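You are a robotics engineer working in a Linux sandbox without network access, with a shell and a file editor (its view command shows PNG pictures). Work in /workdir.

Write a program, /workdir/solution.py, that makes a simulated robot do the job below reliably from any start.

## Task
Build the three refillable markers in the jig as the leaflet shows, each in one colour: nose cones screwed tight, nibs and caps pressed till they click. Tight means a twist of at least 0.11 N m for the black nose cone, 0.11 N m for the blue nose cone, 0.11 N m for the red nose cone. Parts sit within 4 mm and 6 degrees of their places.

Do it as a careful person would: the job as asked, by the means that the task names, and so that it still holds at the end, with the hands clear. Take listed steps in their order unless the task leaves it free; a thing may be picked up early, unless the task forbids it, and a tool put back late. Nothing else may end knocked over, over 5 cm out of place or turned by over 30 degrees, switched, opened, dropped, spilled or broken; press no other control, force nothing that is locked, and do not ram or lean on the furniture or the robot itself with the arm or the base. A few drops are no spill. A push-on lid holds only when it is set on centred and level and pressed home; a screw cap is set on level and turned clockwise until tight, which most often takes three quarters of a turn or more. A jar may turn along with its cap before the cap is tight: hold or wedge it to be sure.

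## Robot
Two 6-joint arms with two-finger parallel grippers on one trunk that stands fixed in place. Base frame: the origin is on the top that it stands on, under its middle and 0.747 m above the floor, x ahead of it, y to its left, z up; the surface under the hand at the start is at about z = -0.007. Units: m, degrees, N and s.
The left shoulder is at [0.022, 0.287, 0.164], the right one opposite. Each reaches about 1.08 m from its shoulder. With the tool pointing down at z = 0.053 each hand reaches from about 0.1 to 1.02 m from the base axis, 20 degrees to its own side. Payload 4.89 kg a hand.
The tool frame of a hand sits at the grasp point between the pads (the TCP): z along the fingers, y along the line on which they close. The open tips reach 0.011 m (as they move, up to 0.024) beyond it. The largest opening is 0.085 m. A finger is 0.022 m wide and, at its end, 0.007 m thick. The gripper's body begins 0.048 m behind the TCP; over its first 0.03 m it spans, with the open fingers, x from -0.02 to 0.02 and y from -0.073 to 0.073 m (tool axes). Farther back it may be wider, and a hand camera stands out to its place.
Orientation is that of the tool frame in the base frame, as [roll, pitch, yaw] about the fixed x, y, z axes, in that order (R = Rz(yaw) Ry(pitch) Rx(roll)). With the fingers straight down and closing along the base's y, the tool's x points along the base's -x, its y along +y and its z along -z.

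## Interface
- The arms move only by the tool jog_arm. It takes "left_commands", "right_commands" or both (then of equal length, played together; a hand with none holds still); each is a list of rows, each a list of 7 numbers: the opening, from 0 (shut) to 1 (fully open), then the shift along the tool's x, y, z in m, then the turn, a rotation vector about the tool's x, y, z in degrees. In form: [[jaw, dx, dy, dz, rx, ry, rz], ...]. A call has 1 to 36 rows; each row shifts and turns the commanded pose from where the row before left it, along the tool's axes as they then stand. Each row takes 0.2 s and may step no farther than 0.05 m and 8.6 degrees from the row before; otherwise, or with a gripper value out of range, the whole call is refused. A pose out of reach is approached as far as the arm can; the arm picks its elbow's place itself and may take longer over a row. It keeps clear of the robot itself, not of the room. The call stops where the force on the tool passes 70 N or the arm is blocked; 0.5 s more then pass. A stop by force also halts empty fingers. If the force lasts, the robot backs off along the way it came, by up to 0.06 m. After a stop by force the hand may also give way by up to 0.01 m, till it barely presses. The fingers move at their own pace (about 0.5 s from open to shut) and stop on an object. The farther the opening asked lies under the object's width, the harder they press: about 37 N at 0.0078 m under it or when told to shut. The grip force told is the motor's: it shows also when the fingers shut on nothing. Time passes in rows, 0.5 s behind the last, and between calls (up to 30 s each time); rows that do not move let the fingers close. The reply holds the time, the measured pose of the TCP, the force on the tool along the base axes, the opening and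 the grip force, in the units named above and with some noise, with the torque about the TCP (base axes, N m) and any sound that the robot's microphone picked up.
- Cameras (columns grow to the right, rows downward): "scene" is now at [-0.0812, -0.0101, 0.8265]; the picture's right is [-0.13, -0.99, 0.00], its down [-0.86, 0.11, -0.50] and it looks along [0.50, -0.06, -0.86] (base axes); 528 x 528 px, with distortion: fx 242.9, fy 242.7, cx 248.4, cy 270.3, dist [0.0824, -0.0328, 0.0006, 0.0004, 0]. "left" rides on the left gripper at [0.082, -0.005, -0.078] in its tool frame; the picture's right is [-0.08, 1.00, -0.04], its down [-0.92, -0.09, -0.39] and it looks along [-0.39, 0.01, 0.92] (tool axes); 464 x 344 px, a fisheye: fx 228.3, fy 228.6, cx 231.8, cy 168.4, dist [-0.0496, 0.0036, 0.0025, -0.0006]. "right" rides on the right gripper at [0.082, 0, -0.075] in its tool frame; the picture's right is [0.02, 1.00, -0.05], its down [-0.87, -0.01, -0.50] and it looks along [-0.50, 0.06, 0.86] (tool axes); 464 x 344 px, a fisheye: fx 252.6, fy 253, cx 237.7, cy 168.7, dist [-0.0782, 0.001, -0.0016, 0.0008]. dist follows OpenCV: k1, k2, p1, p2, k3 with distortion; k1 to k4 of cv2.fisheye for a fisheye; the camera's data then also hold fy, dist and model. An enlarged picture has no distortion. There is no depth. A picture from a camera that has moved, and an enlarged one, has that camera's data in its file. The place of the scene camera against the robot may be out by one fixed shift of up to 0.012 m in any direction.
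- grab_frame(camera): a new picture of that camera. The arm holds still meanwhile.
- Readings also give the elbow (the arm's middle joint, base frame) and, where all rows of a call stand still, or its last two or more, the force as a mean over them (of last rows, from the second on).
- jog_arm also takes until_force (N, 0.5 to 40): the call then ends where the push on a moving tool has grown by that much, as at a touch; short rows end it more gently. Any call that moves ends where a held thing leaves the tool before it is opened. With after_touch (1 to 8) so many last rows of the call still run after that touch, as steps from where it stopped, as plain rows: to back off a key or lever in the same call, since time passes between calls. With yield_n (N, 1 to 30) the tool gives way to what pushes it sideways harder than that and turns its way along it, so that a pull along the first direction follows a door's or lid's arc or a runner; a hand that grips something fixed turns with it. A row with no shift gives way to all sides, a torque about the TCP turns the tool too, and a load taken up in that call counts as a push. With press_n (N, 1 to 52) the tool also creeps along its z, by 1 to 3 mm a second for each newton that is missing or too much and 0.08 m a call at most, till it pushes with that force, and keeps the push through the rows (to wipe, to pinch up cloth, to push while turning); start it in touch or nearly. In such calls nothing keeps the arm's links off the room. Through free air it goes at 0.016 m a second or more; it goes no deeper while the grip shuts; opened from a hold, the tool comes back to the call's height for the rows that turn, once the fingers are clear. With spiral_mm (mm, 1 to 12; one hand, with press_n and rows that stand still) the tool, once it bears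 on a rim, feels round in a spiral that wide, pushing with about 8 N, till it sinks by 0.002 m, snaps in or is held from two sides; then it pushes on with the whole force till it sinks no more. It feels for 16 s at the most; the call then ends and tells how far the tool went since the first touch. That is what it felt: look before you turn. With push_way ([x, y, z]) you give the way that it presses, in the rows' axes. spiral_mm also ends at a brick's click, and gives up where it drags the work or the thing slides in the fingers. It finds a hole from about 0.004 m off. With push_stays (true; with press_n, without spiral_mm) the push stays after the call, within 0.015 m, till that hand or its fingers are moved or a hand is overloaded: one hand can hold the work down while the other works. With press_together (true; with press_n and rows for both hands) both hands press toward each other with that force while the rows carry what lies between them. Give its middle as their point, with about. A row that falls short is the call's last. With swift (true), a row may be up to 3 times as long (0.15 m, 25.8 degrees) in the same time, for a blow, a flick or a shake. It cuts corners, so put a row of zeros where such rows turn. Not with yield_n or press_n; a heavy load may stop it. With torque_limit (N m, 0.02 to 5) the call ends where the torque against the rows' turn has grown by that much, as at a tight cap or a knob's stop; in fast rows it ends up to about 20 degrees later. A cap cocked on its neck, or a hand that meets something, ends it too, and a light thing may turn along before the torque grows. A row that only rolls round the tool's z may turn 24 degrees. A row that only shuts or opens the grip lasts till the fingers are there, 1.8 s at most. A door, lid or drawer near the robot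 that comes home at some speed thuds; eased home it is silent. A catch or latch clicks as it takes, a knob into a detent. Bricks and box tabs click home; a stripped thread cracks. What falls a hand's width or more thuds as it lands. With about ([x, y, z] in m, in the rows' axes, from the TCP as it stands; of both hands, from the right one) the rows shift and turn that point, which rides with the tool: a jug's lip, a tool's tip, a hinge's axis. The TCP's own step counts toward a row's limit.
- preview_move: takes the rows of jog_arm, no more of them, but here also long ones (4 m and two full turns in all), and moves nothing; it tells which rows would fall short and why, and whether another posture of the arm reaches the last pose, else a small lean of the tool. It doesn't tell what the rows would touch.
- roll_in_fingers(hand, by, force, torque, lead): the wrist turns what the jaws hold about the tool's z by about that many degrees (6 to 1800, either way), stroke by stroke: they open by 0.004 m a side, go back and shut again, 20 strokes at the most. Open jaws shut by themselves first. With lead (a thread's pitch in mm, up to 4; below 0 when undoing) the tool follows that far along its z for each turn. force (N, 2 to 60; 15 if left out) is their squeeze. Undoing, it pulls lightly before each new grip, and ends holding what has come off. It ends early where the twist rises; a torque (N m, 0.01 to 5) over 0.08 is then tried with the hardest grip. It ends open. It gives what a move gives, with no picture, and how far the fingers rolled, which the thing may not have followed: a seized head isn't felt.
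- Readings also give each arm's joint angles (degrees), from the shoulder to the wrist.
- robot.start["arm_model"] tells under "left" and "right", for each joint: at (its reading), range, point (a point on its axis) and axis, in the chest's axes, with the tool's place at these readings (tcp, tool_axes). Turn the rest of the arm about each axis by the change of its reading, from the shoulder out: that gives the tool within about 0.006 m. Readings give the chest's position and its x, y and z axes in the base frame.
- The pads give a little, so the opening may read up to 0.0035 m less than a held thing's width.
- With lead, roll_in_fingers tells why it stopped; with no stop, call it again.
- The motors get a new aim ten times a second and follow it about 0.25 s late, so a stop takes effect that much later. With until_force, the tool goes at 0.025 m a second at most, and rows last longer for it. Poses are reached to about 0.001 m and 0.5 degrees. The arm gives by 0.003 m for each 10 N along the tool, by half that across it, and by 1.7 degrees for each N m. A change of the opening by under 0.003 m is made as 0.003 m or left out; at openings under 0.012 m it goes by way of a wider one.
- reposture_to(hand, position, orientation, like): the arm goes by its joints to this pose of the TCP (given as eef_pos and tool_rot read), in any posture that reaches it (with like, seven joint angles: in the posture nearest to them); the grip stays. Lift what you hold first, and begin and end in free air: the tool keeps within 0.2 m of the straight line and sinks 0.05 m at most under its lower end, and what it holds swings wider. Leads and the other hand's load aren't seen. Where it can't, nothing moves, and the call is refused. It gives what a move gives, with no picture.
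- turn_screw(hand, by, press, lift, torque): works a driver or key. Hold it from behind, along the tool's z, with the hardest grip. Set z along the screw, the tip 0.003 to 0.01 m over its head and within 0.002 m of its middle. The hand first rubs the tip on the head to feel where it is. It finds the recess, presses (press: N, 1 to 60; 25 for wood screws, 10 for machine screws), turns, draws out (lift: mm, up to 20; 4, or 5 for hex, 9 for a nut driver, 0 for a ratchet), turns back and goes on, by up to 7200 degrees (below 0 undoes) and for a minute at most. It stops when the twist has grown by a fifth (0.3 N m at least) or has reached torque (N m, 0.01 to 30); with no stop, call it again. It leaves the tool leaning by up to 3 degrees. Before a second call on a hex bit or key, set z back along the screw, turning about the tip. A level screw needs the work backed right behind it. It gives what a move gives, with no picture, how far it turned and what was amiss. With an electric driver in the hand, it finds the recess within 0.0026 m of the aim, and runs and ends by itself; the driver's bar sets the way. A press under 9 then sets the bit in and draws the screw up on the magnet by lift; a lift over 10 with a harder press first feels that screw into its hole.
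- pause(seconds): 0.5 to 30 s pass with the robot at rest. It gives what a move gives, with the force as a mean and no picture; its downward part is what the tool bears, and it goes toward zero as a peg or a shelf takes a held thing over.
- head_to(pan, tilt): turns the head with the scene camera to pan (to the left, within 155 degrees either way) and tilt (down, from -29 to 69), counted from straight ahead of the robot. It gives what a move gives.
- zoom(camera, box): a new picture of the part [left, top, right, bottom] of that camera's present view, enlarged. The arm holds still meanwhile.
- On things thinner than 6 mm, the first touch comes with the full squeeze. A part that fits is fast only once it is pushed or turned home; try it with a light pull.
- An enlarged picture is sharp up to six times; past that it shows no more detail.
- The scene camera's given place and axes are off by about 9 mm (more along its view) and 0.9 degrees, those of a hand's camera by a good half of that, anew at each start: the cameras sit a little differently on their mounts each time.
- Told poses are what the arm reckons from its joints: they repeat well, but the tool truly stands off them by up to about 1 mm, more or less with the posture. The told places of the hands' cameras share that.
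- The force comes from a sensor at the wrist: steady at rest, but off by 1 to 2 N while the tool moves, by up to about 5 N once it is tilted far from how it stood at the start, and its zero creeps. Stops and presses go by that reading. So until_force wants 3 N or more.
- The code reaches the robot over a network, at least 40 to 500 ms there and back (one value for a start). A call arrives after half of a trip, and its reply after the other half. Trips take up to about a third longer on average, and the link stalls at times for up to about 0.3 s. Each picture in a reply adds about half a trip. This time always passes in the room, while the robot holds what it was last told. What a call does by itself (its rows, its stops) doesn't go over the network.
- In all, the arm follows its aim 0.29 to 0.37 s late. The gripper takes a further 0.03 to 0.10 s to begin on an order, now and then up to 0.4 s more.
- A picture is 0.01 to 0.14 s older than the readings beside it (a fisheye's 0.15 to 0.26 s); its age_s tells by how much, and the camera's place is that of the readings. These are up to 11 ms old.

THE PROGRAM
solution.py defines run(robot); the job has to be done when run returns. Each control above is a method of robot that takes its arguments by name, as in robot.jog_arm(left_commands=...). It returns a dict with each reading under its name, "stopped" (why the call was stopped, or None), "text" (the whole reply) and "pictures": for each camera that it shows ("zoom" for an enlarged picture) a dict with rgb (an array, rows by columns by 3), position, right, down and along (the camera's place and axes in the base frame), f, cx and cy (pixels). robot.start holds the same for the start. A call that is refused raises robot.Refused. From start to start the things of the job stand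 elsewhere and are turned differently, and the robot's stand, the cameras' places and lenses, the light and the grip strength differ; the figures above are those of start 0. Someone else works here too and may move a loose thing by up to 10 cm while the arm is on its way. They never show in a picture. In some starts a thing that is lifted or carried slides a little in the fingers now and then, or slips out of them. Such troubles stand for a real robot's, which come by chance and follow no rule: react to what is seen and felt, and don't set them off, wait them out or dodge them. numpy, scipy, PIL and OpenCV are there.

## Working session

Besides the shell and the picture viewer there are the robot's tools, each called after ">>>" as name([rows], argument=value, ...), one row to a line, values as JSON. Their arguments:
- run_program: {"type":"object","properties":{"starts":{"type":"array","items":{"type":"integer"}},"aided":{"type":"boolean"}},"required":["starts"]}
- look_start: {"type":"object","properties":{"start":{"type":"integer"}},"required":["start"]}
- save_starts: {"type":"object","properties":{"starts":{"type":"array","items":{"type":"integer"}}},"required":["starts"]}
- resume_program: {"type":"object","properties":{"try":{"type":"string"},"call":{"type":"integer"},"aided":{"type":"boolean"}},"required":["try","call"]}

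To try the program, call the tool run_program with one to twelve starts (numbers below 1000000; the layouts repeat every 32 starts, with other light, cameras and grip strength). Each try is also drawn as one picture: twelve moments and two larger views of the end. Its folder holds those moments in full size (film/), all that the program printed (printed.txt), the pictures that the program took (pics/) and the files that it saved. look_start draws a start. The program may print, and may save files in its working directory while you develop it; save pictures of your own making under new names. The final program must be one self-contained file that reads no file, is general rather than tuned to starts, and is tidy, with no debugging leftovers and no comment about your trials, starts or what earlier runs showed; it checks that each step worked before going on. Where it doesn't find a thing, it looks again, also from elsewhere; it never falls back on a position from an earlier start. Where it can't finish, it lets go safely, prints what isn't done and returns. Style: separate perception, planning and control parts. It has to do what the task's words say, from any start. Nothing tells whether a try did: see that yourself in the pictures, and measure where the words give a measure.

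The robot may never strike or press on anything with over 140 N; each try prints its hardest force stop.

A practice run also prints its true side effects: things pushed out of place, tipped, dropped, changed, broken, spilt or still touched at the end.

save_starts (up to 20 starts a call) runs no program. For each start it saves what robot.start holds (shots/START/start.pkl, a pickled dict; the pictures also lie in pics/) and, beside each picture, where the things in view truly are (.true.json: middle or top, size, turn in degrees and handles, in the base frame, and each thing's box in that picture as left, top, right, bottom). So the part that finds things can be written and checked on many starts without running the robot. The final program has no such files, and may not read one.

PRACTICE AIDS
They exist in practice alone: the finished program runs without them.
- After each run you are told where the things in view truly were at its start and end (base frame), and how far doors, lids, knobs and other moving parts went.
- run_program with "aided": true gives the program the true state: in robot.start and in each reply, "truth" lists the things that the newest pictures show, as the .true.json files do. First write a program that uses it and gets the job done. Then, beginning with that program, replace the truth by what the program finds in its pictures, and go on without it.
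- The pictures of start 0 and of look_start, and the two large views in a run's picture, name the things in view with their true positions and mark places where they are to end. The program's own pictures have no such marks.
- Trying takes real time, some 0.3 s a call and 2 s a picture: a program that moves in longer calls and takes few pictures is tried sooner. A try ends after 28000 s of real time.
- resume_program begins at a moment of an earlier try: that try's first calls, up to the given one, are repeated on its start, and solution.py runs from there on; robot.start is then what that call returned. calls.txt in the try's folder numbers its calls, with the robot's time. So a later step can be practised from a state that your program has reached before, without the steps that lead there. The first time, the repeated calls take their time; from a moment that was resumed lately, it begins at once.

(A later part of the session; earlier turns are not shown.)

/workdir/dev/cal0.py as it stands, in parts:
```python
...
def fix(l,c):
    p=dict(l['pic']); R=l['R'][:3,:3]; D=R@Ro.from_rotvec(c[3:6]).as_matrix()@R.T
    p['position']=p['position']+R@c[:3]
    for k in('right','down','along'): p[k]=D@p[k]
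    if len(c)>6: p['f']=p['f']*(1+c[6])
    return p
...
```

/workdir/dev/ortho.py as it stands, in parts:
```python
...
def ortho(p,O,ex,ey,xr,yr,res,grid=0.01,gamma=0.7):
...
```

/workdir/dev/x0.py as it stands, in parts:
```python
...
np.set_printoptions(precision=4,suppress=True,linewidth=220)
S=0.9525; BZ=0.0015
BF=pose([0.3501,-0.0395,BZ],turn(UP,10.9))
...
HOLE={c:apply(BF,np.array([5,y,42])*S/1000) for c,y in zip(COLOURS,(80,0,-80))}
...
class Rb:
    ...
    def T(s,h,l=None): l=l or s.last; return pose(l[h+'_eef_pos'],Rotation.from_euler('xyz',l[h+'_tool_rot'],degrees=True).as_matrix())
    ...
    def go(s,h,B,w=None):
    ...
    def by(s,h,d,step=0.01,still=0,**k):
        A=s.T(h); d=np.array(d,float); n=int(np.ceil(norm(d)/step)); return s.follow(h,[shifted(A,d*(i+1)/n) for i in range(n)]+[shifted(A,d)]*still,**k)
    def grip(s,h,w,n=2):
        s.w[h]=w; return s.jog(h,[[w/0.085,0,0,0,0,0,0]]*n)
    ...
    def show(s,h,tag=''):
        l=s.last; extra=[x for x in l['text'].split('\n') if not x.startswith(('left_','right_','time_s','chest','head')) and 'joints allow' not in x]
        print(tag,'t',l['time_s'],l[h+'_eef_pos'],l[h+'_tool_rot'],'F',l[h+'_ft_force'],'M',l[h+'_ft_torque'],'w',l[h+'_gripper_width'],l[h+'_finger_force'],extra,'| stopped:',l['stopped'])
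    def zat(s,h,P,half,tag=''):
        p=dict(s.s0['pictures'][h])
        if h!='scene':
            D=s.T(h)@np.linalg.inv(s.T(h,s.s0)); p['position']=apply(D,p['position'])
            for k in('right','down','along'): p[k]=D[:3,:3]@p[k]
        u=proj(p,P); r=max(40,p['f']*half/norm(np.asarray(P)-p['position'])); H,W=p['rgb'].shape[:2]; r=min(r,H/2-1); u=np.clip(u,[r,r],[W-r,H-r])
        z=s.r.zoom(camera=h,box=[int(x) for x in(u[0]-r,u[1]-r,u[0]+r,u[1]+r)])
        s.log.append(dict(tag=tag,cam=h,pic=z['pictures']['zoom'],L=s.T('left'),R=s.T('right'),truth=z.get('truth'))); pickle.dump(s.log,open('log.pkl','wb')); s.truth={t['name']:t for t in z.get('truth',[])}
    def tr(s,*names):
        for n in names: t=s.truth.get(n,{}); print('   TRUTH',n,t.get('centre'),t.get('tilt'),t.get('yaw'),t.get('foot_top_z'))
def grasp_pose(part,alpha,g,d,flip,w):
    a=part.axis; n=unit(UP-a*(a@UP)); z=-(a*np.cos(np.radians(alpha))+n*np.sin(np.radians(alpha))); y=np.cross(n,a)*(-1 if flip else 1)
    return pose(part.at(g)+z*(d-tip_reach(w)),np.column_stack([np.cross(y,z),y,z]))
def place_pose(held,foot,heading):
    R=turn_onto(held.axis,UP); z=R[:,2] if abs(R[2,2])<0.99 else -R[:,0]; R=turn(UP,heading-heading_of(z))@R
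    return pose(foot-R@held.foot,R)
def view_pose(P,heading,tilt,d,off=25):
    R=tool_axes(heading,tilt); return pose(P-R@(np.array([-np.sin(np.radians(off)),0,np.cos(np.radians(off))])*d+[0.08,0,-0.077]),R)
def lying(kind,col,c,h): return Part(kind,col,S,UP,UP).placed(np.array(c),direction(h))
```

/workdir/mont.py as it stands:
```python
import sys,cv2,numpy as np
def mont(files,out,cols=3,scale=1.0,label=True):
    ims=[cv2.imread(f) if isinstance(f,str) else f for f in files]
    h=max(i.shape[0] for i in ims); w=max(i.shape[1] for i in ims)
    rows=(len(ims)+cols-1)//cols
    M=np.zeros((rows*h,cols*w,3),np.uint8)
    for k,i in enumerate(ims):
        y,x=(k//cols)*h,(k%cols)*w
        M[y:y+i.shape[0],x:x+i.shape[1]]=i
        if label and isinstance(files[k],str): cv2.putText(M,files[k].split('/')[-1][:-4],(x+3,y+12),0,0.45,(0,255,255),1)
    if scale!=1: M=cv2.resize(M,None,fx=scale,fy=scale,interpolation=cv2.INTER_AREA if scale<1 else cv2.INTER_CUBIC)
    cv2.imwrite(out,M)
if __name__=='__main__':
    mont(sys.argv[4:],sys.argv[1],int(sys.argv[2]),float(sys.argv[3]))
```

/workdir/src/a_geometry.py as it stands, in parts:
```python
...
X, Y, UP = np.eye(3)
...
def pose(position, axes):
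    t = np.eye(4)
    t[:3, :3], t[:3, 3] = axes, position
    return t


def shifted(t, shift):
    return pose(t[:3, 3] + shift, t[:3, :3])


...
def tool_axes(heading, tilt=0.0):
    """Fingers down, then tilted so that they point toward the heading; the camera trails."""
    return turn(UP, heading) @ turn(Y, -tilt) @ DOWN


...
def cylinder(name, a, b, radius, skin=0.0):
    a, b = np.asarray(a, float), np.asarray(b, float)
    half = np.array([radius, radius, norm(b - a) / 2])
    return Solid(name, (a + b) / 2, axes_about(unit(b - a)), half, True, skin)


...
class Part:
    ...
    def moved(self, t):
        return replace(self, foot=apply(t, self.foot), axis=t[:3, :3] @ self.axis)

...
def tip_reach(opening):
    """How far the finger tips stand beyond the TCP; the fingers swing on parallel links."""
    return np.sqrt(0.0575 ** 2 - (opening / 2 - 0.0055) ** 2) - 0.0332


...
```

```bash
cd /workdir; cat > last.sh <<'E'
#!/bin/bash
# prints the last try and makes a montage of its pictures
R=$(ls -d runs/* | sort | tail -1); echo $R; cut -c1-${W:-420} $R/printed.txt; tail -1 $R/calls.txt
F=$(ls $R/pics/*.png | grep -v '/000_'); [ -n "$F" ] && python3 mont.py v/a.png ${1:-4} ${2:-0.8} $F
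E
chmod +x last.sh; ./last.sh
```

```text
runs/006_start0
pre t 15.4 [0.1998, 0.1157, 0.0859] [-179.9, -29.8, 11.2] F [1.2, 0.0, -0.3] M [0.03, 0.11, 0.03] w 0.0452 0.0 [] | stopped: None
[0.2    0.1159 0.0362]
down t 17.8 [0.2, 0.1158, 0.0361] [-179.9, -29.8, 11.2] F [0.5, -0.2, -0.5] M [0.05, 0.03, 0.04] w 0.0452 0.0 [] | stopped: None
grip t 19.4 [0.2, 0.1158, 0.0363] [-179.9, -29.8, 11.2] F [0.5, 0.0, 0.0] M [0.03, 0.05, 0.03] w 0.0241 36.1 [] | stopped: None
up t 21.8 [0.2, 0.1156, 0.0869] [-179.9, -29.9, 11.2] F [0.6, -0.3, -0.7] M [0.07, 0.04, 0.03] w 0.0241 36.3 [] | stopped: None
hover t 32.3 [0.3718, -0.1287, 0.1105] [-179.8, 60.1, -79.9] F [-0.6, 0.2, -2.0] M [0.27, -0.04, -0.04] w 0.0241 36.1 [] | stopped: None
[ 0.3719 -0.1287  0.1104]
   TRUTH red barrel [0.369, -0.114, 0.094] 0 10.0 [0.047, 0.142]
[ 0.3692 -0.1134  0.0942]
insert t 43.6 [0.3722, -0.1287, 0.0729] [-179.5, 60.8, -79.7] F [-0.4, -0.1, -0.4] M [0.24, -0.04, -0.04] w 0.0241 36.5 ["stopped in row 15 (right hand): the force on the tool changed by as much as was asked; the commanded pose now lies on the row's line, as far along as the tool got"] | stopped: stopped in row 15 (right hand): the force on the tool changed by as much as was asked; the commanded pose now lies on the 
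still t 45.2 [0.3722, -0.1285, 0.0729] [-179.7, 60.4, -79.9] F [-0.4, 0.6, -1.0] M [0.25, -0.06, -0.06] w 0.0241 37.2 [] | stopped: None
pause t 47.1 [0.3722, -0.1285, 0.0729] [-179.7, 60.4, -79.9] F [-0.5, 0.8, -1.0] M [0.24, -0.05, -0.06] w 0.0241 36.6 [] | stopped: None
1mm down t 48.9 [0.3722, -0.1286, 0.0729] [-179.7, 60.6, -79.9] F [-0.5, 2.9, 2.7] M [0.36, -0.03, -0.06] w 0.0241 36.9 [] | stopped: None
1mm down t 50.7 [0.3723, -0.1287, 0.0728] [-179.8, 60.7, -80.0] F [-1.3, 3.2, 6.8] M [0.39, 0.03, -0.06] w 0.0241 36.7 [] | stopped: None
4mm up t 52.5 [0.3719, -0.1286, 0.0744] [-179.6, 60.5, -79.8] F [0.0, 3.4, -2.7] M [0.36, -0.1, -0.1] w 0.0241 36.4 [] | stopped: None
[1. 0. 0.] t 54.3 [0.3727, -0.1286, 0.0745] [-179.8, 60.4, -80.0] F [-1.9, 1.0, -1.7] M [0.26, -0.06, -0.1] w 0.0241 36.8 [] | stopped: None
[1. 0. 0.] t 56.1 [0.3728, -0.1287, 0.0749] [-180.0, 60.5, -80.1] F [-3.1, 3.5, -2.8] M [0.34, 0.02, -0.05] w 0.0241 36.4 [] | stopped: None
[1. 0. 0.] t 58.0 [0.373, -0.1286, 0.0749] [179.8, 60.4, -80.2] F [-4.3, 1.0, -0.7] M [0.25, 0.03, -0.03] w 0.0241 36.2 [] | stopped: None
[-3. -0. -0.] t 59.8 [0.3723, -0.1288, 0.0748] [-179.4, 60.5, -79.7] F [0.4, 2.4, -1.9] M [0.35, -0.11, -0.11] w 0.0241 36.4 [] | stopped: None
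[-1. -0. -0.] t 61.6 [0.3722, -0.1288, 0.0748] [-179.4, 60.5, -79.7] F [0.3, 2.4, -1.8] M [0.35, -0.1, -0.1] w 0.0241 36.5 [] | stopped: None
[-1. -0. -0.] t 63.4 [0.3716, -0.1288, 0.0749] [-179.3, 60.5, -79.6] F [1.0, 3.3, -1.6] M [0.35, -0.12, -0.1] w 0.0241 36.5 [] | stopped: None
[-1. -0. -0.] t 65.2 [0.3715, -0.1288, 0.0749] [-179.1, 60.5, -79.5] F [1.8, 3.6, -2.4] M [0.33, -0.18, -0.15] w 0.0241 36.4 [] | stopped: None
[3. 0. 0.] t 67.1 [0.3725, -0.1288, 0.0747] [-179.8, 60.3, -80.0] F [-1.2, 0.5, -1.9] M [0.26, -0.05, -0.07] w 0.0241 36.5 [] | stopped: None
[0. 1. 0.] t 68.9 [0.3725, -0.1288, 0.0747] [-179.8, 60.3, -79.9] F [-1.2, 0.4, -2.1] M [0.3, -0.05, -0.07] w 0.0241 36.9 [] | stopped: None
[0. 1. 0.] t 70.7 [0.372, -0.1281, 0.0745] [-179.8, 60.3, -79.9] F [-0.5, 0.3, -1.7] M [0.23, -0.05, -0.03] w 0.0241 36.8 [] | stopped: None
[0. 1. 0.] t 72.5 [0.3721, -0.1276, 0.0745] [-179.9, 60.1, -80.0] F [-1.2, -1.3, -2.3] M [0.2, -0.04, -0.06] w 0.0241 36.7 [] | stopped: None
[-0. -3. -0.] t 74.3 [0.3722, -0.1287, 0.0746] [-179.7, 60.5, -79.9] F [-0.1, 2.7, -1.6] M [0.38, -0.02, -0.04] w 0.0241 36.8 [] | stopped: None
[-0. -1. -0.] t 76.2 [0.3722, -0.1287, 0.0746] [-179.7, 60.5, -79.9] F [-0.3, 2.8, -1.8] M [0.38, -0.04, -0.07] w 0.0241 36.9 [] | stopped: None
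[-0. -1. -0.] t 78.0 [0.3721, -0.1289, 0.0746] [-179.4, 60.7, -79.6] F [0.8, 6.2, -2.0] M [0.51, -0.06, -0.07] w 0.0241 37.1 [] | stopped: None
[-0. -1. -0.] t 79.8 [0.3724, -0.129, 0.0745] [-179.7, 60.8, -79.9] F [-1.0, 6.4, -1.6] M [0.52, 0.02, -0.05] w 0.0241 36.7 [] | stopped: None
[0. 3. 0.] t 81.6 [0.3721, -0.1289, 0.0752] [-179.7, 60.3, -79.9] F [-0.9, 0.6, -2.1] M [0.3, -0.05, -0.1] w 0.0241 36.7 [] | stopped: None
   TRUTH red barrel [0.37, -0.114, 0.059] 0 10.0 [0.012, 0.107]
   TRUTH marker jig [0.35, -0.04, 0.022] 0 -79.0 [0.002, 0.042]
off 0.001 t 86.0 [0.3731, -0.1292, 0.1105] [-179.7, 60.3, -79.9] F [-0.7, 0.2, -2.0] M [0.26, -0.05, -0.07] w 0.0241 36.1 [] | stopped: None
insert t 87.7 [0.3728, -0.1287, 0.1034] [179.9, 59.9, -80.2] F [-0.6, -0.1, -2.0] M [0.3, -0.03, -0.07] w 0.0241 36.9 ["stopped in row 5 (right hand): the force on the tool changed by as much as was asked; the commanded pose now lies on the row's line, as far along as the tool got"] | stopped: stopped in row 5 (right hand): the force on the tool changed by as much as was asked; the commanded pose now lies on the row'
   TRUTH red barrel [0.371, -0.114, 0.087] 0 10.0 [0.04, 0.135]
   TRUTH marker jig [0.35, -0.04, 0.022] 0 -79.0 [0.002, 0.042]
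off 0.002 t 91.5 [0.3738, -0.129, 0.1105] [-179.8, 60.3, -79.9] F [-0.4, 0.1, -1.6] M [0.22, -0.05, -0.04] w 0.0241 36.3 [] | stopped: None
insert t 93.3 [0.3731, -0.1285, 0.1031] [179.9, 60.3, -80.1] F [-1.9, 0.5, -2.3] M [0.26, 0.04, -0.04] w 0.0241 36.5 ["stopped in row 5 (right hand): the force on the tool changed by as much as was asked; the commanded pose now lies on the row's line, as far along as the tool got"] | stopped: stopped in row 5 (right hand): the force on the tool changed by as much as was asked; the commanded pose now lies on the row's
   TRUTH red barrel [0.371, -0.113, 0.087] 0 10.0 [0.04, 0.135]
   TRUTH marker jig [0.35, -0.04, 0.022] 0 -79.0 [0.002, 0.042]
off 0.003 t 97.0 [0.3744, -0.1286, 0.1113] [179.9, 59.8, -80.1] F [-0.9, 0.3, -1.9] M [0.25, -0.07, -0.1] w 0.0241 37.0 [] | stopped: None
insert t 98.8 [0.3745, -0.1283, 0.1044] [179.5, 59.9, -80.5] F [-2.5, 0.6, -0.7] M [0.25, 0.04, -0.04] w 0.0241 36.2 ["stopped in row 5 (right hand): the force on the tool changed by as much as was asked; the commanded pose now lies on the row's line, as far along as the tool got"] | stopped: stopped in row 5 (right hand): the force on the tool changed by as much as was asked; the commanded pose now lies on the row's
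   TRUTH red barrel [0.372, -0.113, 0.088] 0 10.0 [0.041, 0.136]
   TRUTH marker jig [0.35, -0.04, 0.022] 0 -79.0 [0.002, 0.042]
spiral t 105.3 [0.3729, -0.1288, 0.073] [-179.1, 60.4, -78.7] F [-0.9, 0.4, -0.6] M [0.2, -0.05, -0.07] w 0.0241 36.6 ['the right tool went since the first touch: [-0.0013, -0.0006, -0.0308]', 'stopped in row 5 (right hand): it sank and bears again, or is held from two sides; the commanded pose is now the measured one'] | stopped: stopped in row 5 (right hand): it sank and bears again, or is held from two sides; the 
   TRUTH red barrel [0.37, -0.114, 0.057] 0 10.0 [0.009, 0.105]
   TRUTH marker jig [0.35, -0.04, 0.022] 0 -79.0 [0.002, 0.042]
open t 107.4 [0.3729, -0.1288, 0.073] [-179.1, 60.4, -78.7] F [-0.8, 0.2, -1.2] M [0.22, -0.07, -0.07] w 0.0452 0.0 [] | stopped: None
   TRUTH red barrel [0.371, -0.113, 0.057] 0 11.0 [0.009, 0.105]
   TRUTH marker jig [0.35, -0.04, 0.022] 0 -79.0 [0.002, 0.042]
54 110.0 s zoom
```

```bash
cd /workdir; sed -i "s/print(tag,'t',l\['time_s'\]/print(tag,'real %.0f'%(time.time()-T0),'t',l['time_s']/; s/^S=0.9525; BZ/T0=time.time(); S=0.9525; BZ/; s/,extra,'| stopped:',l\['stopped'\])/,[x[:110] for x in extra])/" dev/x0.py
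cat > dev/e4.py <<'E'
def run(robot):
    b=Rb(robot); h='right'; H=HOLE['red']*[1,1,0]
    b.go('left',pose([0.35,0.45,0.3],tool_axes(0)))
    p=lying('barrel','red',[0.216,0.119,0.0207],190.9)
    G=grasp_pose(p,60,0.055,0.006,False,0.025)
    b.go(h,shifted(G,UP*0.05),0.045); b.by(h,-UP*0.05); b.grip(h,0); b.by(h,UP*0.05); b.show(h,'up')
    held=p.moved(np.linalg.inv(G)); P=place_pose(held,HOLE['red']+UP*0.005,100)
    b.go(h,shifted(P,UP*0.06)); b.by(h,-UP*0.06,still=2); b.show(h,'hover')
    b.by(h,-UP*0.05,step=0.005,until_force=5); b.show(h,'insert')
    b.grip(h,0.045); b.by(h,-b.T(h)[:3,2]*0.06)
    b.extra=[cylinder('m',H,H+UP*0.16,0.015)]
    b.go(h,view_pose(np.array([0.414,-0.236,0.016]),32,-25,0.19),0.085); b.show(h,'look')
    h='left'; K=np.array([0.337,0.2685,0.108]); 
    G=pose(K+UP*(tip_reach(0.015)-0.014),tool_axes(-79))
    b.go(h,shifted(G,UP*0.05),0.035); b.by(h,-UP*0.05); b.show(h,'down'); b.grip(h,0.011); b.show(h,'grip'); b.by(h,UP*0.125); b.show(h,'up')
    b.zat(h,K+UP*0.08,0.06); b.tr('red ink cartridge')
    b.go(h,pose(H+[0.0005,0,G[2,3]+0.125],tool_axes(-79))); b.by(h,-UP*0.02,still=2); b.show(h,'hover')
    b.zat(h,H+UP*0.11,0.04); b.tr('red ink cartridge','red barrel')
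    b.by(h,-UP*0.03,step=0.005,until_force=4); b.show(h,'in')
    b.by(h,[0,0,0.105+0.0243+0.003-b.T(h)[2,3]],step=0.005,until_force=6); b.show(h,'in')
    b.grip(h,0.035); b.show(h,'open'); b.by(h,UP*0.04); b.zat(h,H+UP*0.11,0.04); b.tr('red ink cartridge','red barrel')
    b.go(h,view_pose(H+UP*0.115,-110,20,0.22,50),0.085); b.zat(h,H+UP*0.11,0.04); b.show(h,'obs')
    b.zat('right',[0.414,-0.236,0.016],0.03); b.tr('red nose cone')
    b.last=robot.pause(seconds=10); b.show(h,'pause10')
    b.zat('right',[0.414,-0.236,0.016],0.03); b.tr('red nose cone')
E
cat src/a_geometry.py src/c_planning.py dev/x0.py dev/e4.py > solution.py
```

```text
(no output)
```

>>> run_program(starts=[0], aided=true)

```text
start 0: the program crashed; ended at 59 s after 21 calls; force stops 0; side effects: rm core red is still touched; picture: runs/007_start0/film.png
truly, at the start (base frame, m): black barrel middle [0.204, 0.18, 0.021], turned 101.0 degrees; black ink cartridge middle [0.361, 0.148, 0.057], turned -127.0 degrees; blue barrel middle [0.192, 0.24, 0.021], turned 101.0 degrees; blue ink cartridge middle [0.349, 0.209, 0.057], turned 94.0 degrees; red barrel middle [0.216, 0.119, 0.021], turned 101.0 degrees; red ink cartridge middle [0.337, 0.269, 0.057], turned -143.0 degrees; black nose cone middle [0.238, -0.262, 0.016], turned -108.0 degrees; black felt nib middle [0.431, 0.001, 0.006], turned 74.0 degrees; black broad cap middle [0.467, -0.322, 0.015], turned 8.0 degrees; blue nose cone middle [0.317, -0.244, 0.016], turned 50.0 degrees; blue felt nib middle [0.368, -0.418, -0.002], turned 21.0 degrees; blue broad cap middle [0.33, -0.308, 0.015], turned -4.0 degrees; red nose cone middle [0.414, -0.236, 0.016], turned -148.0 degrees; red felt nib middle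 [0.568, -0.339, -0.002], turned -17.0 degrees; red broad cap middle [0.508, -0.166, 0.015], turned 46.0 degrees; refillable marker leaflet middle [0.552, 0.256, 0.126], turned -80.0 degrees
truly, at the end (base frame, m): black barrel middle [0.204, 0.18, 0.021], turned 101.0 degrees; black ink cartridge middle [0.361, 0.148, 0.057], turned -127.0 degrees; blue barrel middle [0.192, 0.24, 0.021], turned 101.0 degrees; blue ink cartridge middle [0.349, 0.209, 0.057], turned 94.0 degrees; red barrel middle [0.37, -0.113, 0.057], turned 10.0 degrees; red ink cartridge middle [0.336, 0.269, 0.181], turned -143.0 degrees; black nose cone middle [0.242, -0.263, 0.015], turned -18.0 degrees; black felt nib middle [0.432, 0.001, 0.006], turned -13.0 degrees; black broad cap middle [0.467, -0.32, 0.015], turned 82.0 degrees; blue nose cone middle [0.315, -0.243, 0.016], turned 139.0 degrees; blue felt nib middle [0.368, -0.418, -0.002], turned 21.0 degrees; blue broad cap middle [0.33, -0.306, 0.015], turned 70.0 degrees; red nose cone middle [0.413, -0.234, 0.016], turned 123.0 degrees; red felt nib middle [0.568, -0.339, -0.002], turned -17.0 degrees; red broad cap middle [0.506, -0.163, 0.015], turned 128.0 degrees; marker jig middle [0.35, -0.039, 0.022], turned -79.0 degrees
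up real 13 t 21.0 [0.2, 0.1156, 0.0867] [-179.9, -29.8, 11.2] F [0.9, 0.1, -1.5] M [0.03, 0.02, 0.0] w 0.0241 36.6 []
hover real 22 t 31.3 [0.3712, -0.1279, 0.1102] [179.9, 60.2, -80.2] F [-0.5, 0.0, -1.1] M [0.19, -0.05, -0.03] w 0.0241 36.6 []
insert real 26 t 34.1 [0.3721, -0.1276, 0.0728] [179.9, 60.4, -80.2] F [-1.1, 1.1, 0.1] M [0.2, -0.07, -0.07] w 0.0241 36.3 ['stopped in row 10 (right hand): the force on the tool changed by as much as was asked; the commanded pose now ']
look real 34 t 46.6 [0.4473, -0.2154, 0.1022] [180.0, -25.0, -147.9] F [-0.6, -0.9, 0.0] M [0.1, -0.07, -0.02] w 0.0847 0.1 []
down real 38 t 53.5 [0.337, 0.2688, 0.1189] [-179.9, 0.0, 101.0] F [0.0, -0.2, 0.7] M [0.02, 0.02, 0.01] w 0.0357 0.1 []
grip real 40 t 55.1 [0.337, 0.2688, 0.1192] [180.0, 0.0, 101.0] F [-0.1, -0.3, 0.3] M [0.05, 0.0, 0.0] w 0.0153 20.8 []
up real 44 t 58.7 [0.3368, 0.2685, 0.2431] [-179.9, 0.0, 101.0] F [-0.3, -0.6, -0.1] M [0.09, -0.04, -0.02] w 0.0153 20.6 []
   TRUTH red ink cartridge [0.336, 0.269, 0.181] 0 -143.0 [0.129, 0.232]
Traceback (most recent call last):
  File "solution.py", line 582, in run
    b.go(h,pose(H+[0.0005,0,G[2,3]+0.125],tool_axes(-79))); b.by(h,-UP*0.02,still=2); b.show(h,'hover')
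    ~~~~^^^^^^^^^^^^^^^^^^^^^^^^^^^^^^^^^^^^^^^^^^^^^^^^^^
  File "solution.py", line 531, in go
    if r is None: raise Exception(f'no route {sp.gap_at([s.T(h),B])} {sp.arm.posture(B)}')
                  ^^^^^^^^^^^^^^^^^^^^^^^^^^^^^^^^^^^^^^^^^^^^^^^^^^^^^^^^^^^^^^^^^^^^^^^^
Exception: no route [ 0.042  -0.0248] [[  0.3697  -0.1134   0.2433   0.      -0.     -31.6909]]
```

```bash
cd /workdir; ./last.sh 3 1
```

```text
runs/007_start0
up real 13 t 21.0 [0.2, 0.1156, 0.0867] [-179.9, -29.8, 11.2] F [0.9, 0.1, -1.5] M [0.03, 0.02, 0.0] w 0.0241 36.6 []
hover real 22 t 31.3 [0.3712, -0.1279, 0.1102] [179.9, 60.2, -80.2] F [-0.5, 0.0, -1.1] M [0.19, -0.05, -0.03] w 0.0241 36.6 []
insert real 26 t 34.1 [0.3721, -0.1276, 0.0728] [179.9, 60.4, -80.2] F [-1.1, 1.1, 0.1] M [0.2, -0.07, -0.07] w 0.0241 36.3 ['stopped in row 10 (right hand): the force on the tool changed by as much as was asked; the commanded pose now ']
look real 34 t 46.6 [0.4473, -0.2154, 0.1022] [180.0, -25.0, -147.9] F [-0.6, -0.9, 0.0] M [0.1, -0.07, -0.02] w 0.0847 0.1 []
down real 38 t 53.5 [0.337, 0.2688, 0.1189] [-179.9, 0.0, 101.0] F [0.0, -0.2, 0.7] M [0.02, 0.02, 0.01] w 0.0357 0.1 []
grip real 40 t 55.1 [0.337, 0.2688, 0.1192] [180.0, 0.0, 101.0] F [-0.1, -0.3, 0.3] M [0.05, 0.0, 0.0] w 0.0153 20.8 []
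up real 44 t 58.7 [0.3368, 0.2685, 0.2431] [-179.9, 0.0, 101.0] F [-0.3, -0.6, -0.1] M [0.09, -0.04, -0.02] w 0.0153 20.6 []
   TRUTH red ink cartridge [0.336, 0.269, 0.181] 0 -143.0 [0.129, 0.232]
Traceback (most recent call last):
  File "solution.py", line 582, in run
    b.go(h,pose(H+[0.0005,0,G[2,3]+0.125],tool_axes(-79))); b.by(h,-UP*0.02,still=2); b.show(h,'hover')
    ~~~~^^^^^^^^^^^^^^^^^^^^^^^^^^^^^^^^^^^^^^^^^^^^^^^^^^
  File "solution.py", line 531, in go
    if r is None: raise Exception(f'no route {sp.gap_at([s.T(h),B])} {sp.arm.posture(B)}')
                  ^^^^^^^^^^^^^^^^^^^^^^^^^^^^^^^^^^^^^^^^^^^^^^^^^^^^^^^^^^^^^^^^^^^^^^^^
Exception: no route [ 0.042  -0.0248] [[  0.3697  -0.1134   0.2433   0.      -0.     -31.6909]]
21 59.1 s zoom
```

View /workdir/v/a.png

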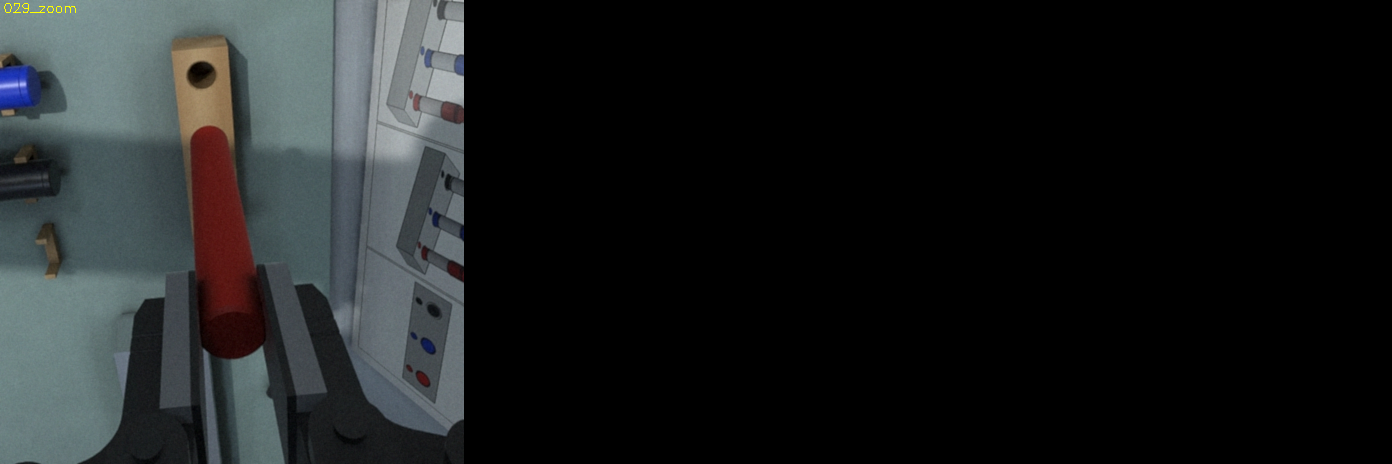

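```bash
cd /workdir; cat > dev/e5.py <<'E'
def run(robot):
    b=Rb(robot); H=HOLE['red']*[1,1,0]; b.w['left']=0.011
    b.extra=[cylinder('m',H,H+UP*0.13,0.015)]
    b.zat('right',[0.414,-0.236,0.016],0.03); b.tr('red nose cone')
    b.go('right',view_pose(np.array([0.506,-0.163,0.016]),32,-25,0.19)); b.zat('right',[0.506,-0.163,0.016],0.03)
    b.go('right',view_pose(np.array([0.568,-0.339,0.0]),0,-10,0.19)); b.zat('right',[0.568,-0.339,0.0],0.03)
    h='left'; z=b.T(h)[2,3]
    b.go(h,pose(H+[0.0005,0,z],tool_axes(-79))); b.by(h,-UP*0.02,still=2); b.show(h,'hover')
    b.zat(h,H+UP*0.11,0.04); b.tr('red ink cartridge','red barrel')
    b.by(h,-UP*0.03,step=0.005,until_force=4); b.show(h,'in')
    b.by(h,[0,0,0.105+0.0243+0.003-b.T(h)[2,3]],step=0.005,until_force=6); b.show(h,'in')
    b.grip(h,0.035); b.show(h,'open'); b.by(h,UP*0.04); b.zat(h,H+UP*0.11,0.04); b.tr('red ink cartridge','red barrel')
    b.go(h,view_pose(H+UP*0.115,-50,20,0.24,50),0.085); b.zat(h,H+UP*0.11,0.04); b.show(h,'obs')
    b.zat('right',[0.568,-0.339,0.0],0.03)
E
cat src/a_geometry.py src/c_planning.py dev/x0.py dev/e5.py > solution.py
```

```text
(no output)
```

>>> resume_program(try="runs/007_start0", call=20, aided=true)

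```text
start 0: the program ran to its end; ended at 88 s after 19 calls; force stops 0; side effects: none; picture: runs/008_start0/film.png
truly, at the start (base frame, m): black barrel middle [0.204, 0.18, 0.021], turned 101.0 degrees; black ink cartridge middle [0.361, 0.148, 0.057], turned -127.0 degrees; blue barrel middle [0.192, 0.24, 0.021], turned 101.0 degrees; blue ink cartridge middle [0.349, 0.209, 0.057], turned 94.0 degrees; red barrel middle [0.216, 0.119, 0.021], turned 101.0 degrees; red ink cartridge middle [0.337, 0.269, 0.057], turned -143.0 degrees; black nose cone middle [0.238, -0.262, 0.016], turned -108.0 degrees; black felt nib middle [0.431, 0.001, 0.006], turned 74.0 degrees; black broad cap middle [0.467, -0.322, 0.015], turned 8.0 degrees; blue nose cone middle [0.317, -0.244, 0.016], turned 50.0 degrees; blue felt nib middle [0.368, -0.418, -0.002], turned 21.0 degrees; blue broad cap middle [0.33, -0.308, 0.015], turned -4.0 degrees; red nose cone middle [0.414, -0.236, 0.016], turned -148.0 degrees; red felt nib middle [0.568, -0.339, -0.002], turned -17.0 degrees; red broad cap middle [0.508, -0.166, 0.015], turned 46.0 degrees; refillable marker leaflet middle [0.552, 0.256, 0.126], turned -80.0 degrees
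truly, at the end (base frame, m): black barrel middle [0.204, 0.18, 0.021], turned 101.0 degrees; black ink cartridge middle [0.361, 0.148, 0.057], turned -127.0 degrees; blue barrel middle [0.192, 0.24, 0.021], turned 101.0 degrees; blue ink cartridge middle [0.349, 0.209, 0.057], turned 94.0 degrees; red barrel middle [0.37, -0.113, 0.057], turned 10.0 degrees; red ink cartridge middle [0.369, -0.113, 0.148], turned -143.0 degrees; black nose cone middle [0.242, -0.263, 0.015], turned -18.0 degrees; black felt nib middle [0.432, 0.001, 0.006], turned -13.0 degrees; black broad cap middle [0.467, -0.32, 0.015], turned 82.0 degrees; blue nose cone middle [0.315, -0.243, 0.016], turned 139.0 degrees; blue felt nib middle [0.368, -0.418, -0.002], turned 21.0 degrees; blue broad cap middle [0.33, -0.306, 0.015], turned 70.0 degrees; red nose cone middle [0.413, -0.234, 0.016], turned 123.0 degrees; red felt nib middle [0.568, -0.339, -0.002], turned -17.0 degrees; red broad cap middle [0.506, -0.163, 0.015], turned 128.0 degrees; marker jig middle [0.35, -0.039, 0.022], turned -79.0 degrees
   TRUTH red nose cone [0.413, -0.234, 0.016] 90 123.0 [0.0, 0.032]
hover real 62 t 74.3 [0.3699, -0.1138, 0.2232] [179.8, -0.3, 101.1] F [0.1, -0.2, 0.5] M [0.03, 0.02, 0.01] w 0.0153 20.0 []
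   TRUTH red ink cartridge [0.369, -0.113, 0.161] 0 -143.0 [0.11, 0.213]
   TRUTH red barrel [0.37, -0.113, 0.057] 0 10.0 [0.009, 0.105]
in real 65 t 76.5 [0.3701, -0.1137, 0.2128] [179.8, -0.3, 101.1] F [-0.3, 0.2, 0.1] M [-0.02, -0.06, 0.01] w 0.0153 20.3 ['stopped in row 4 (left hand): the force on the tool changed by as much as was asked; the commanded pose now li']
in real 66 t 77.9 [0.3703, -0.1141, 0.2121] [179.8, -0.3, 101.1] F [0.1, 0.0, -0.4] M [0.0, -0.03, -0.01] w 0.0153 20.0 ['stopped in row 3 (left hand): the force on the tool changed by as much as was asked; the commanded pose now li']
open real 68 t 79.5 [0.3703, -0.1141, 0.2123] [179.8, -0.3, 101.1] F [0.1, -0.1, 0.0] M [0.02, 0.02, 0.0] w 0.0354 0.1 []
   TRUTH red ink cartridge [0.369, -0.113, 0.148] 0 -143.0 [0.097, 0.2]
   TRUTH red barrel [0.37, -0.113, 0.057] 0 10.0 [0.009, 0.105]
obs real 73 t 86.6 [0.29, -0.0184, 0.1515] [179.8, 20.1, 129.8] F [0.0, -0.3, 0.3] M [0.06, 0.0, 0.02] w 0.0853 0.1 []
```

```bash
cd /workdir; ./last.sh 4 1 | tail -1; cd dev; python3 - <<'E'
from cal0 import *
import glob
L=pickle.load(open(sorted(glob.glob('../runs/*'))[-1]+'/log.pkl','rb'))
ims=[ortho(fix(l,C),X,[1,0,0],[0,-1,0],(-0.03,0.03),(-0.03,0.03),0.0001,0.005,0.6) for l,X in zip(L,[[0.413,-0.234,0.0157],[0.506,-0.163,0.015],[0.568,-0.339,-0.002]])]
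mont(ims,'../v/b.png',3)
E
```

```text
39 87.5 s zoom
```

View /workdir/v/a.png

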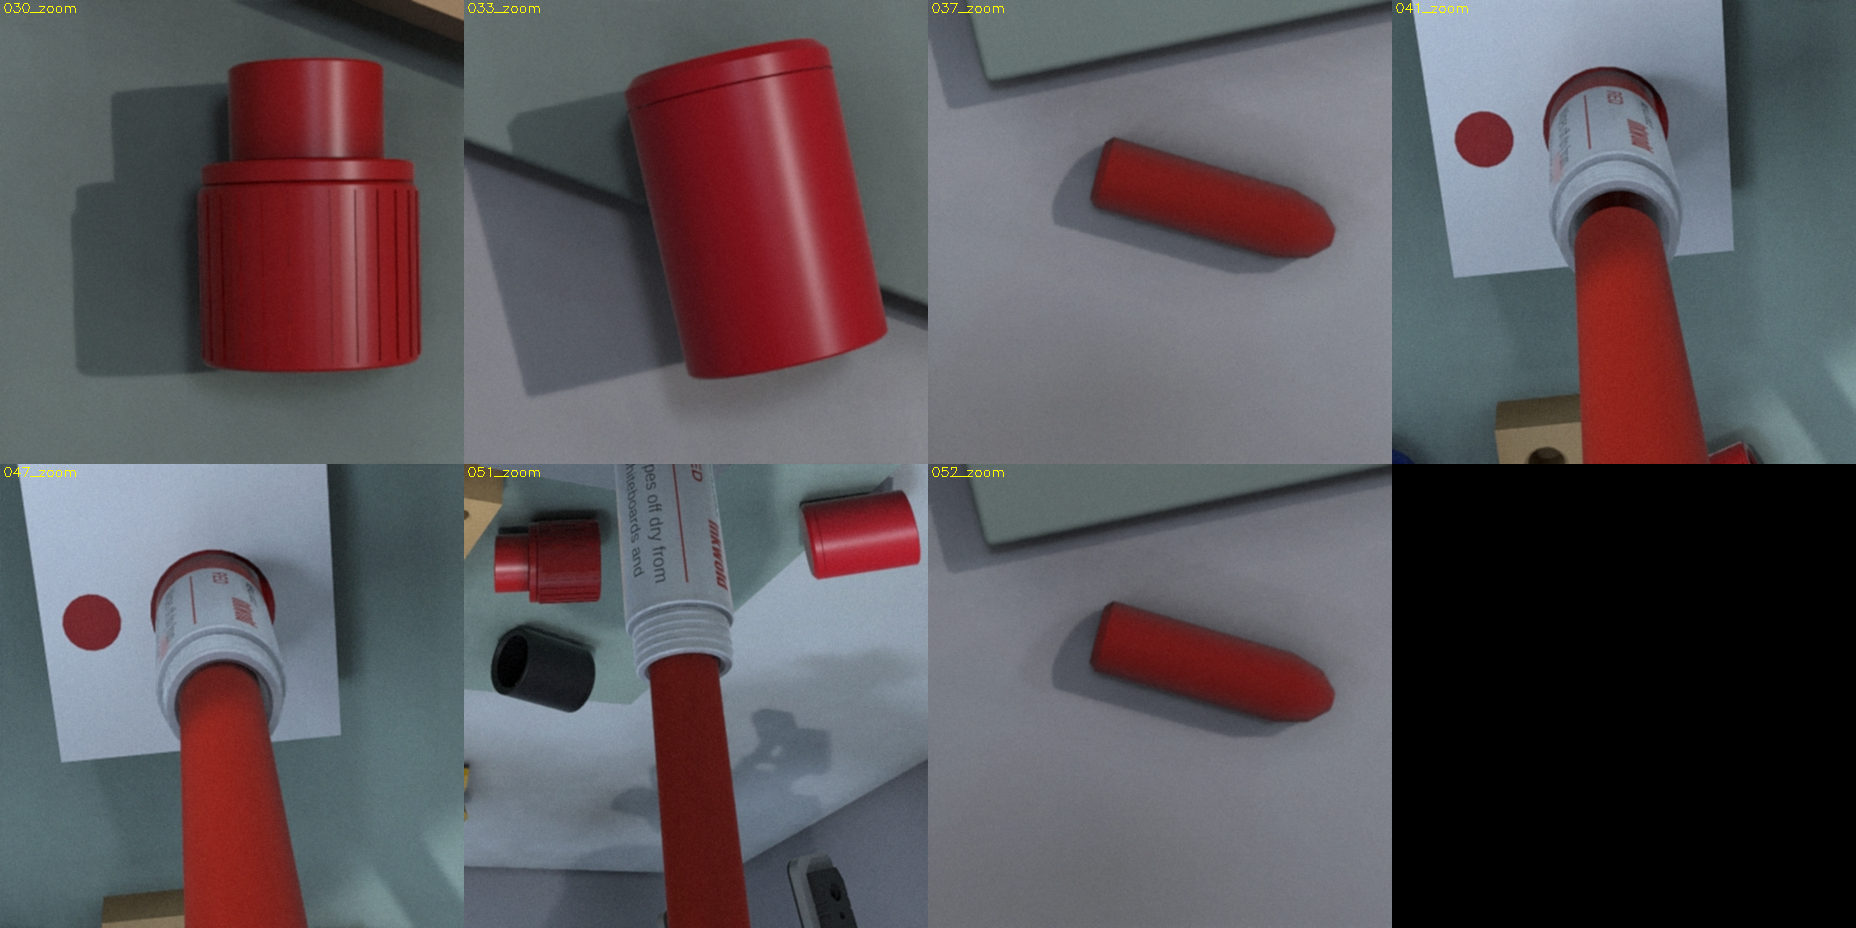

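View /workdir/v/b.png

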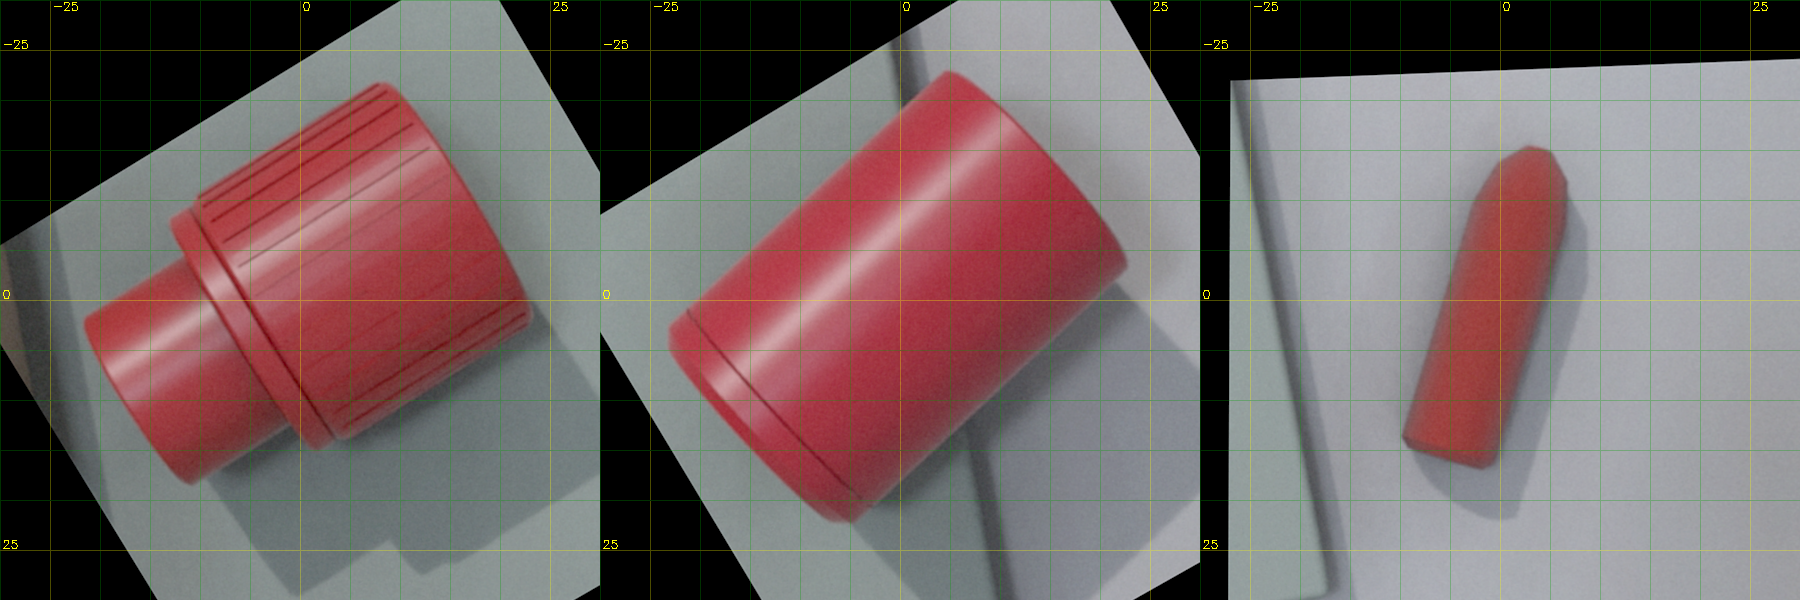

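```bash
cd /workdir; tail -14 runs/008_start0/calls.txt; cat > dev/e6.py <<'E'
def run(robot):
    b=Rb(robot); H=HOLE['red']*[1,1,0]; b.w['left']=0.011
    b.extra=[cylinder('m',H,H+UP*0.11,0.015)]
    h='left'; b.show(h,'start'); b.grip(h,0)
    for i in range(8):
        b.by(h,-UP*0.001,still=3); b.show(h,'1mm')
    b.by(h,-UP*0.03,step=0.005,until_force=15); b.show(h,'in')
    b.zat(h,H+UP*0.11,0.04); b.tr('red ink cartridge','red barrel')
    b.by(h,[0,0,0.105+0.0243+0.003-b.T(h)[2,3]],step=0.005,until_force=15); b.show(h,'in')
    b.zat(h,H+UP*0.11,0.04); b.tr('red ink cartridge','red barrel')
    b.grip(h,0.035); b.show(h,'open'); b.by(h,UP*0.04); b.zat(h,H+UP*0.11,0.04); b.tr('red ink cartridge','red barrel')
E
cat src/a_geometry.py src/c_planning.py dev/x0.py dev/e6.py > solution.py
```

```text
26 67.9 s jog_arm
27 68.2 s zoom
28 72.5 s jog_arm
29 74.3 s jog_arm
30 74.6 s zoom
31 76.5 s jog_arm
32 77.9 s jog_arm
33 79.5 s jog_arm
34 81.3 s jog_arm
35 81.6 s zoom
36 85.0 s jog_arm
37 86.6 s jog_arm
38 87.0 s zoom
39 87.5 s zoom
```

>>> resume_program(try="runs/008_start0", call=32, aided=true)

```text
start 0: the program ran to its end; ended at 105 s after 16 calls; force stops 0; side effects: none; picture: runs/009_start0/film.png
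truly, at the start (base frame, m): black barrel middle [0.204, 0.18, 0.021], turned 101.0 degrees; black ink cartridge middle [0.361, 0.148, 0.057], turned -127.0 degrees; blue barrel middle [0.192, 0.24, 0.021], turned 101.0 degrees; blue ink cartridge middle [0.349, 0.209, 0.057], turned 94.0 degrees; red barrel middle [0.216, 0.119, 0.021], turned 101.0 degrees; red ink cartridge middle [0.337, 0.269, 0.057], turned -143.0 degrees; black nose cone middle [0.238, -0.262, 0.016], turned -108.0 degrees; black felt nib middle [0.431, 0.001, 0.006], turned 74.0 degrees; black broad cap middle [0.467, -0.322, 0.015], turned 8.0 degrees; blue nose cone middle [0.317, -0.244, 0.016], turned 50.0 degrees; blue felt nib middle [0.368, -0.418, -0.002], turned 21.0 degrees; blue broad cap middle [0.33, -0.308, 0.015], turned -4.0 degrees; red nose cone middle [0.414, -0.236, 0.016], turned -148.0 degrees; red felt nib middle [0.568, -0.339, -0.002], turned -17.0 degrees; red broad cap middle [0.508, -0.166, 0.015], turned 46.0 degrees; refillable marker leaflet middle [0.552, 0.256, 0.126], turned -80.0 degrees
truly, at the end (base frame, m): black barrel middle [0.204, 0.18, 0.021], turned 101.0 degrees; black ink cartridge middle [0.361, 0.148, 0.057], turned -127.0 degrees; blue barrel middle [0.192, 0.24, 0.021], turned 101.0 degrees; blue ink cartridge middle [0.349, 0.208, 0.057], turned 94.0 degrees; red barrel middle [0.37, -0.113, 0.057], turned 10.0 degrees; red ink cartridge middle [0.37, -0.114, 0.069], turned -143.0 degrees; black nose cone middle [0.242, -0.263, 0.015], turned -18.0 degrees; black felt nib middle [0.432, 0.001, 0.006], turned -13.0 degrees; black broad cap middle [0.467, -0.32, 0.015], turned 82.0 degrees; blue nose cone middle [0.315, -0.243,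 0.016], turned 139.0 degrees; blue felt nib middle [0.368, -0.418, -0.002], turned 21.0 degrees; blue broad cap middle [0.33, -0.306, 0.015], turned 70.0 degrees; red nose cone middle [0.413, -0.234, 0.016], turned 123.0 degrees; red felt nib middle [0.568, -0.339, -0.002], turned -17.0 degrees; red broad cap middle [0.506, -0.163, 0.015], turned 128.0 degrees; marker jig middle [0.35, -0.039, 0.022], turned -79.0 degrees
start real 20 t 77.9 [0.3702, -0.1141, 0.2119] [179.8, -0.3, 101.1] F [0.1, 0.0, -0.4] M [0.0, -0.03, -0.01] w 0.0153 20.7 ['stopped in row 3 (left hand): the force on the tool changed by as much as was asked; the commanded pose now li']
1mm real 24 t 81.3 [0.3702, -0.1142, 0.2109] [179.8, -0.3, 101.1] F [-0.3, -0.1, 0.2] M [0.03, -0.03, 0.0] w 0.0153 36.8 []
1mm real 26 t 83.1 [0.3702, -0.1142, 0.2109] [179.8, -0.3, 101.1] F [-0.3, -0.2, 0.0] M [0.02, -0.03, 0.0] w 0.0153 36.9 []
1mm real 28 t 84.9 [0.3702, -0.1142, 0.2104] [179.8, -0.3, 101.1] F [-0.6, 0.1, 3.3] M [0.0, -0.03, 0.0] w 0.0153 36.6 []
1mm real 31 t 86.7 [0.3702, -0.1144, 0.2105] [179.8, -0.3, 101.1] F [-0.7, 0.0, 5.6] M [0.05, -0.03, 0.01] w 0.0153 37.0 []
1mm real 35 t 88.5 [0.3704, -0.1146, 0.2105] [179.8, -0.2, 101.1] F [-0.7, -0.1, 7.6] M [0.08, -0.02, 0.0] w 0.0153 37.2 []
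1mm real 38 t 90.3 [0.37, -0.1141, 0.2102] [179.7, -0.1, 101.1] F [-0.3, 0.0, 7.2] M [0.06, -0.03, -0.01] w 0.0153 37.1 []
1mm real 41 t 92.2 [0.3702, -0.1144, 0.21] [179.7, -0.1, 101.1] F [-0.4, -0.2, 8.9] M [0.1, 0.01, -0.01] w 0.0153 36.5 []
1mm real 44 t 94.0 [0.3705, -0.1147, 0.2084] [179.7, -0.1, 101.1] F [0.3, -0.1, 9.4] M [0.09, 0.12, 0.01] w 0.0153 36.6 []
in real 48 t 96.2 [0.3703, -0.1144, 0.1789] [179.6, 0.0, 101.1] F [0.5, 0.3, 10.4] M [-0.02, 0.06, 0.01] w 0.0153 37.0 []
   TRUTH red ink cartridge [0.37, -0.114, 0.117] 0 -143.0 [0.065, 0.169]
   TRUTH red barrel [0.37, -0.113, 0.057] 0 10.0 [0.009, 0.104]
in real 55 t 99.7 [0.371, -0.1141, 0.1311] [179.7, 0.1, 101.1] F [-0.1, -0.2, 10.1] M [-0.02, 0.04, 0.0] w 0.0153 36.3 []
   TRUTH red ink cartridge [0.37, -0.114, 0.069] 0 -143.0 [0.018, 0.121]
   TRUTH red barrel [0.37, -0.113, 0.057] 0 10.0 [0.009, 0.104]
open real 59 t 102.3 [0.3706, -0.1144, 0.1311] [179.5, 0.0, 101.1] F [0.2, -0.1, 0.7] M [0.02, 0.04, 0.0] w 0.0347 0.0 []
   TRUTH red ink cartridge [0.37, -0.114, 0.069] 1 -143.0 [0.018, 0.121]
   TRUTH red barrel [0.37, -0.113, 0.057] 0 10.0 [0.009, 0.105]
```

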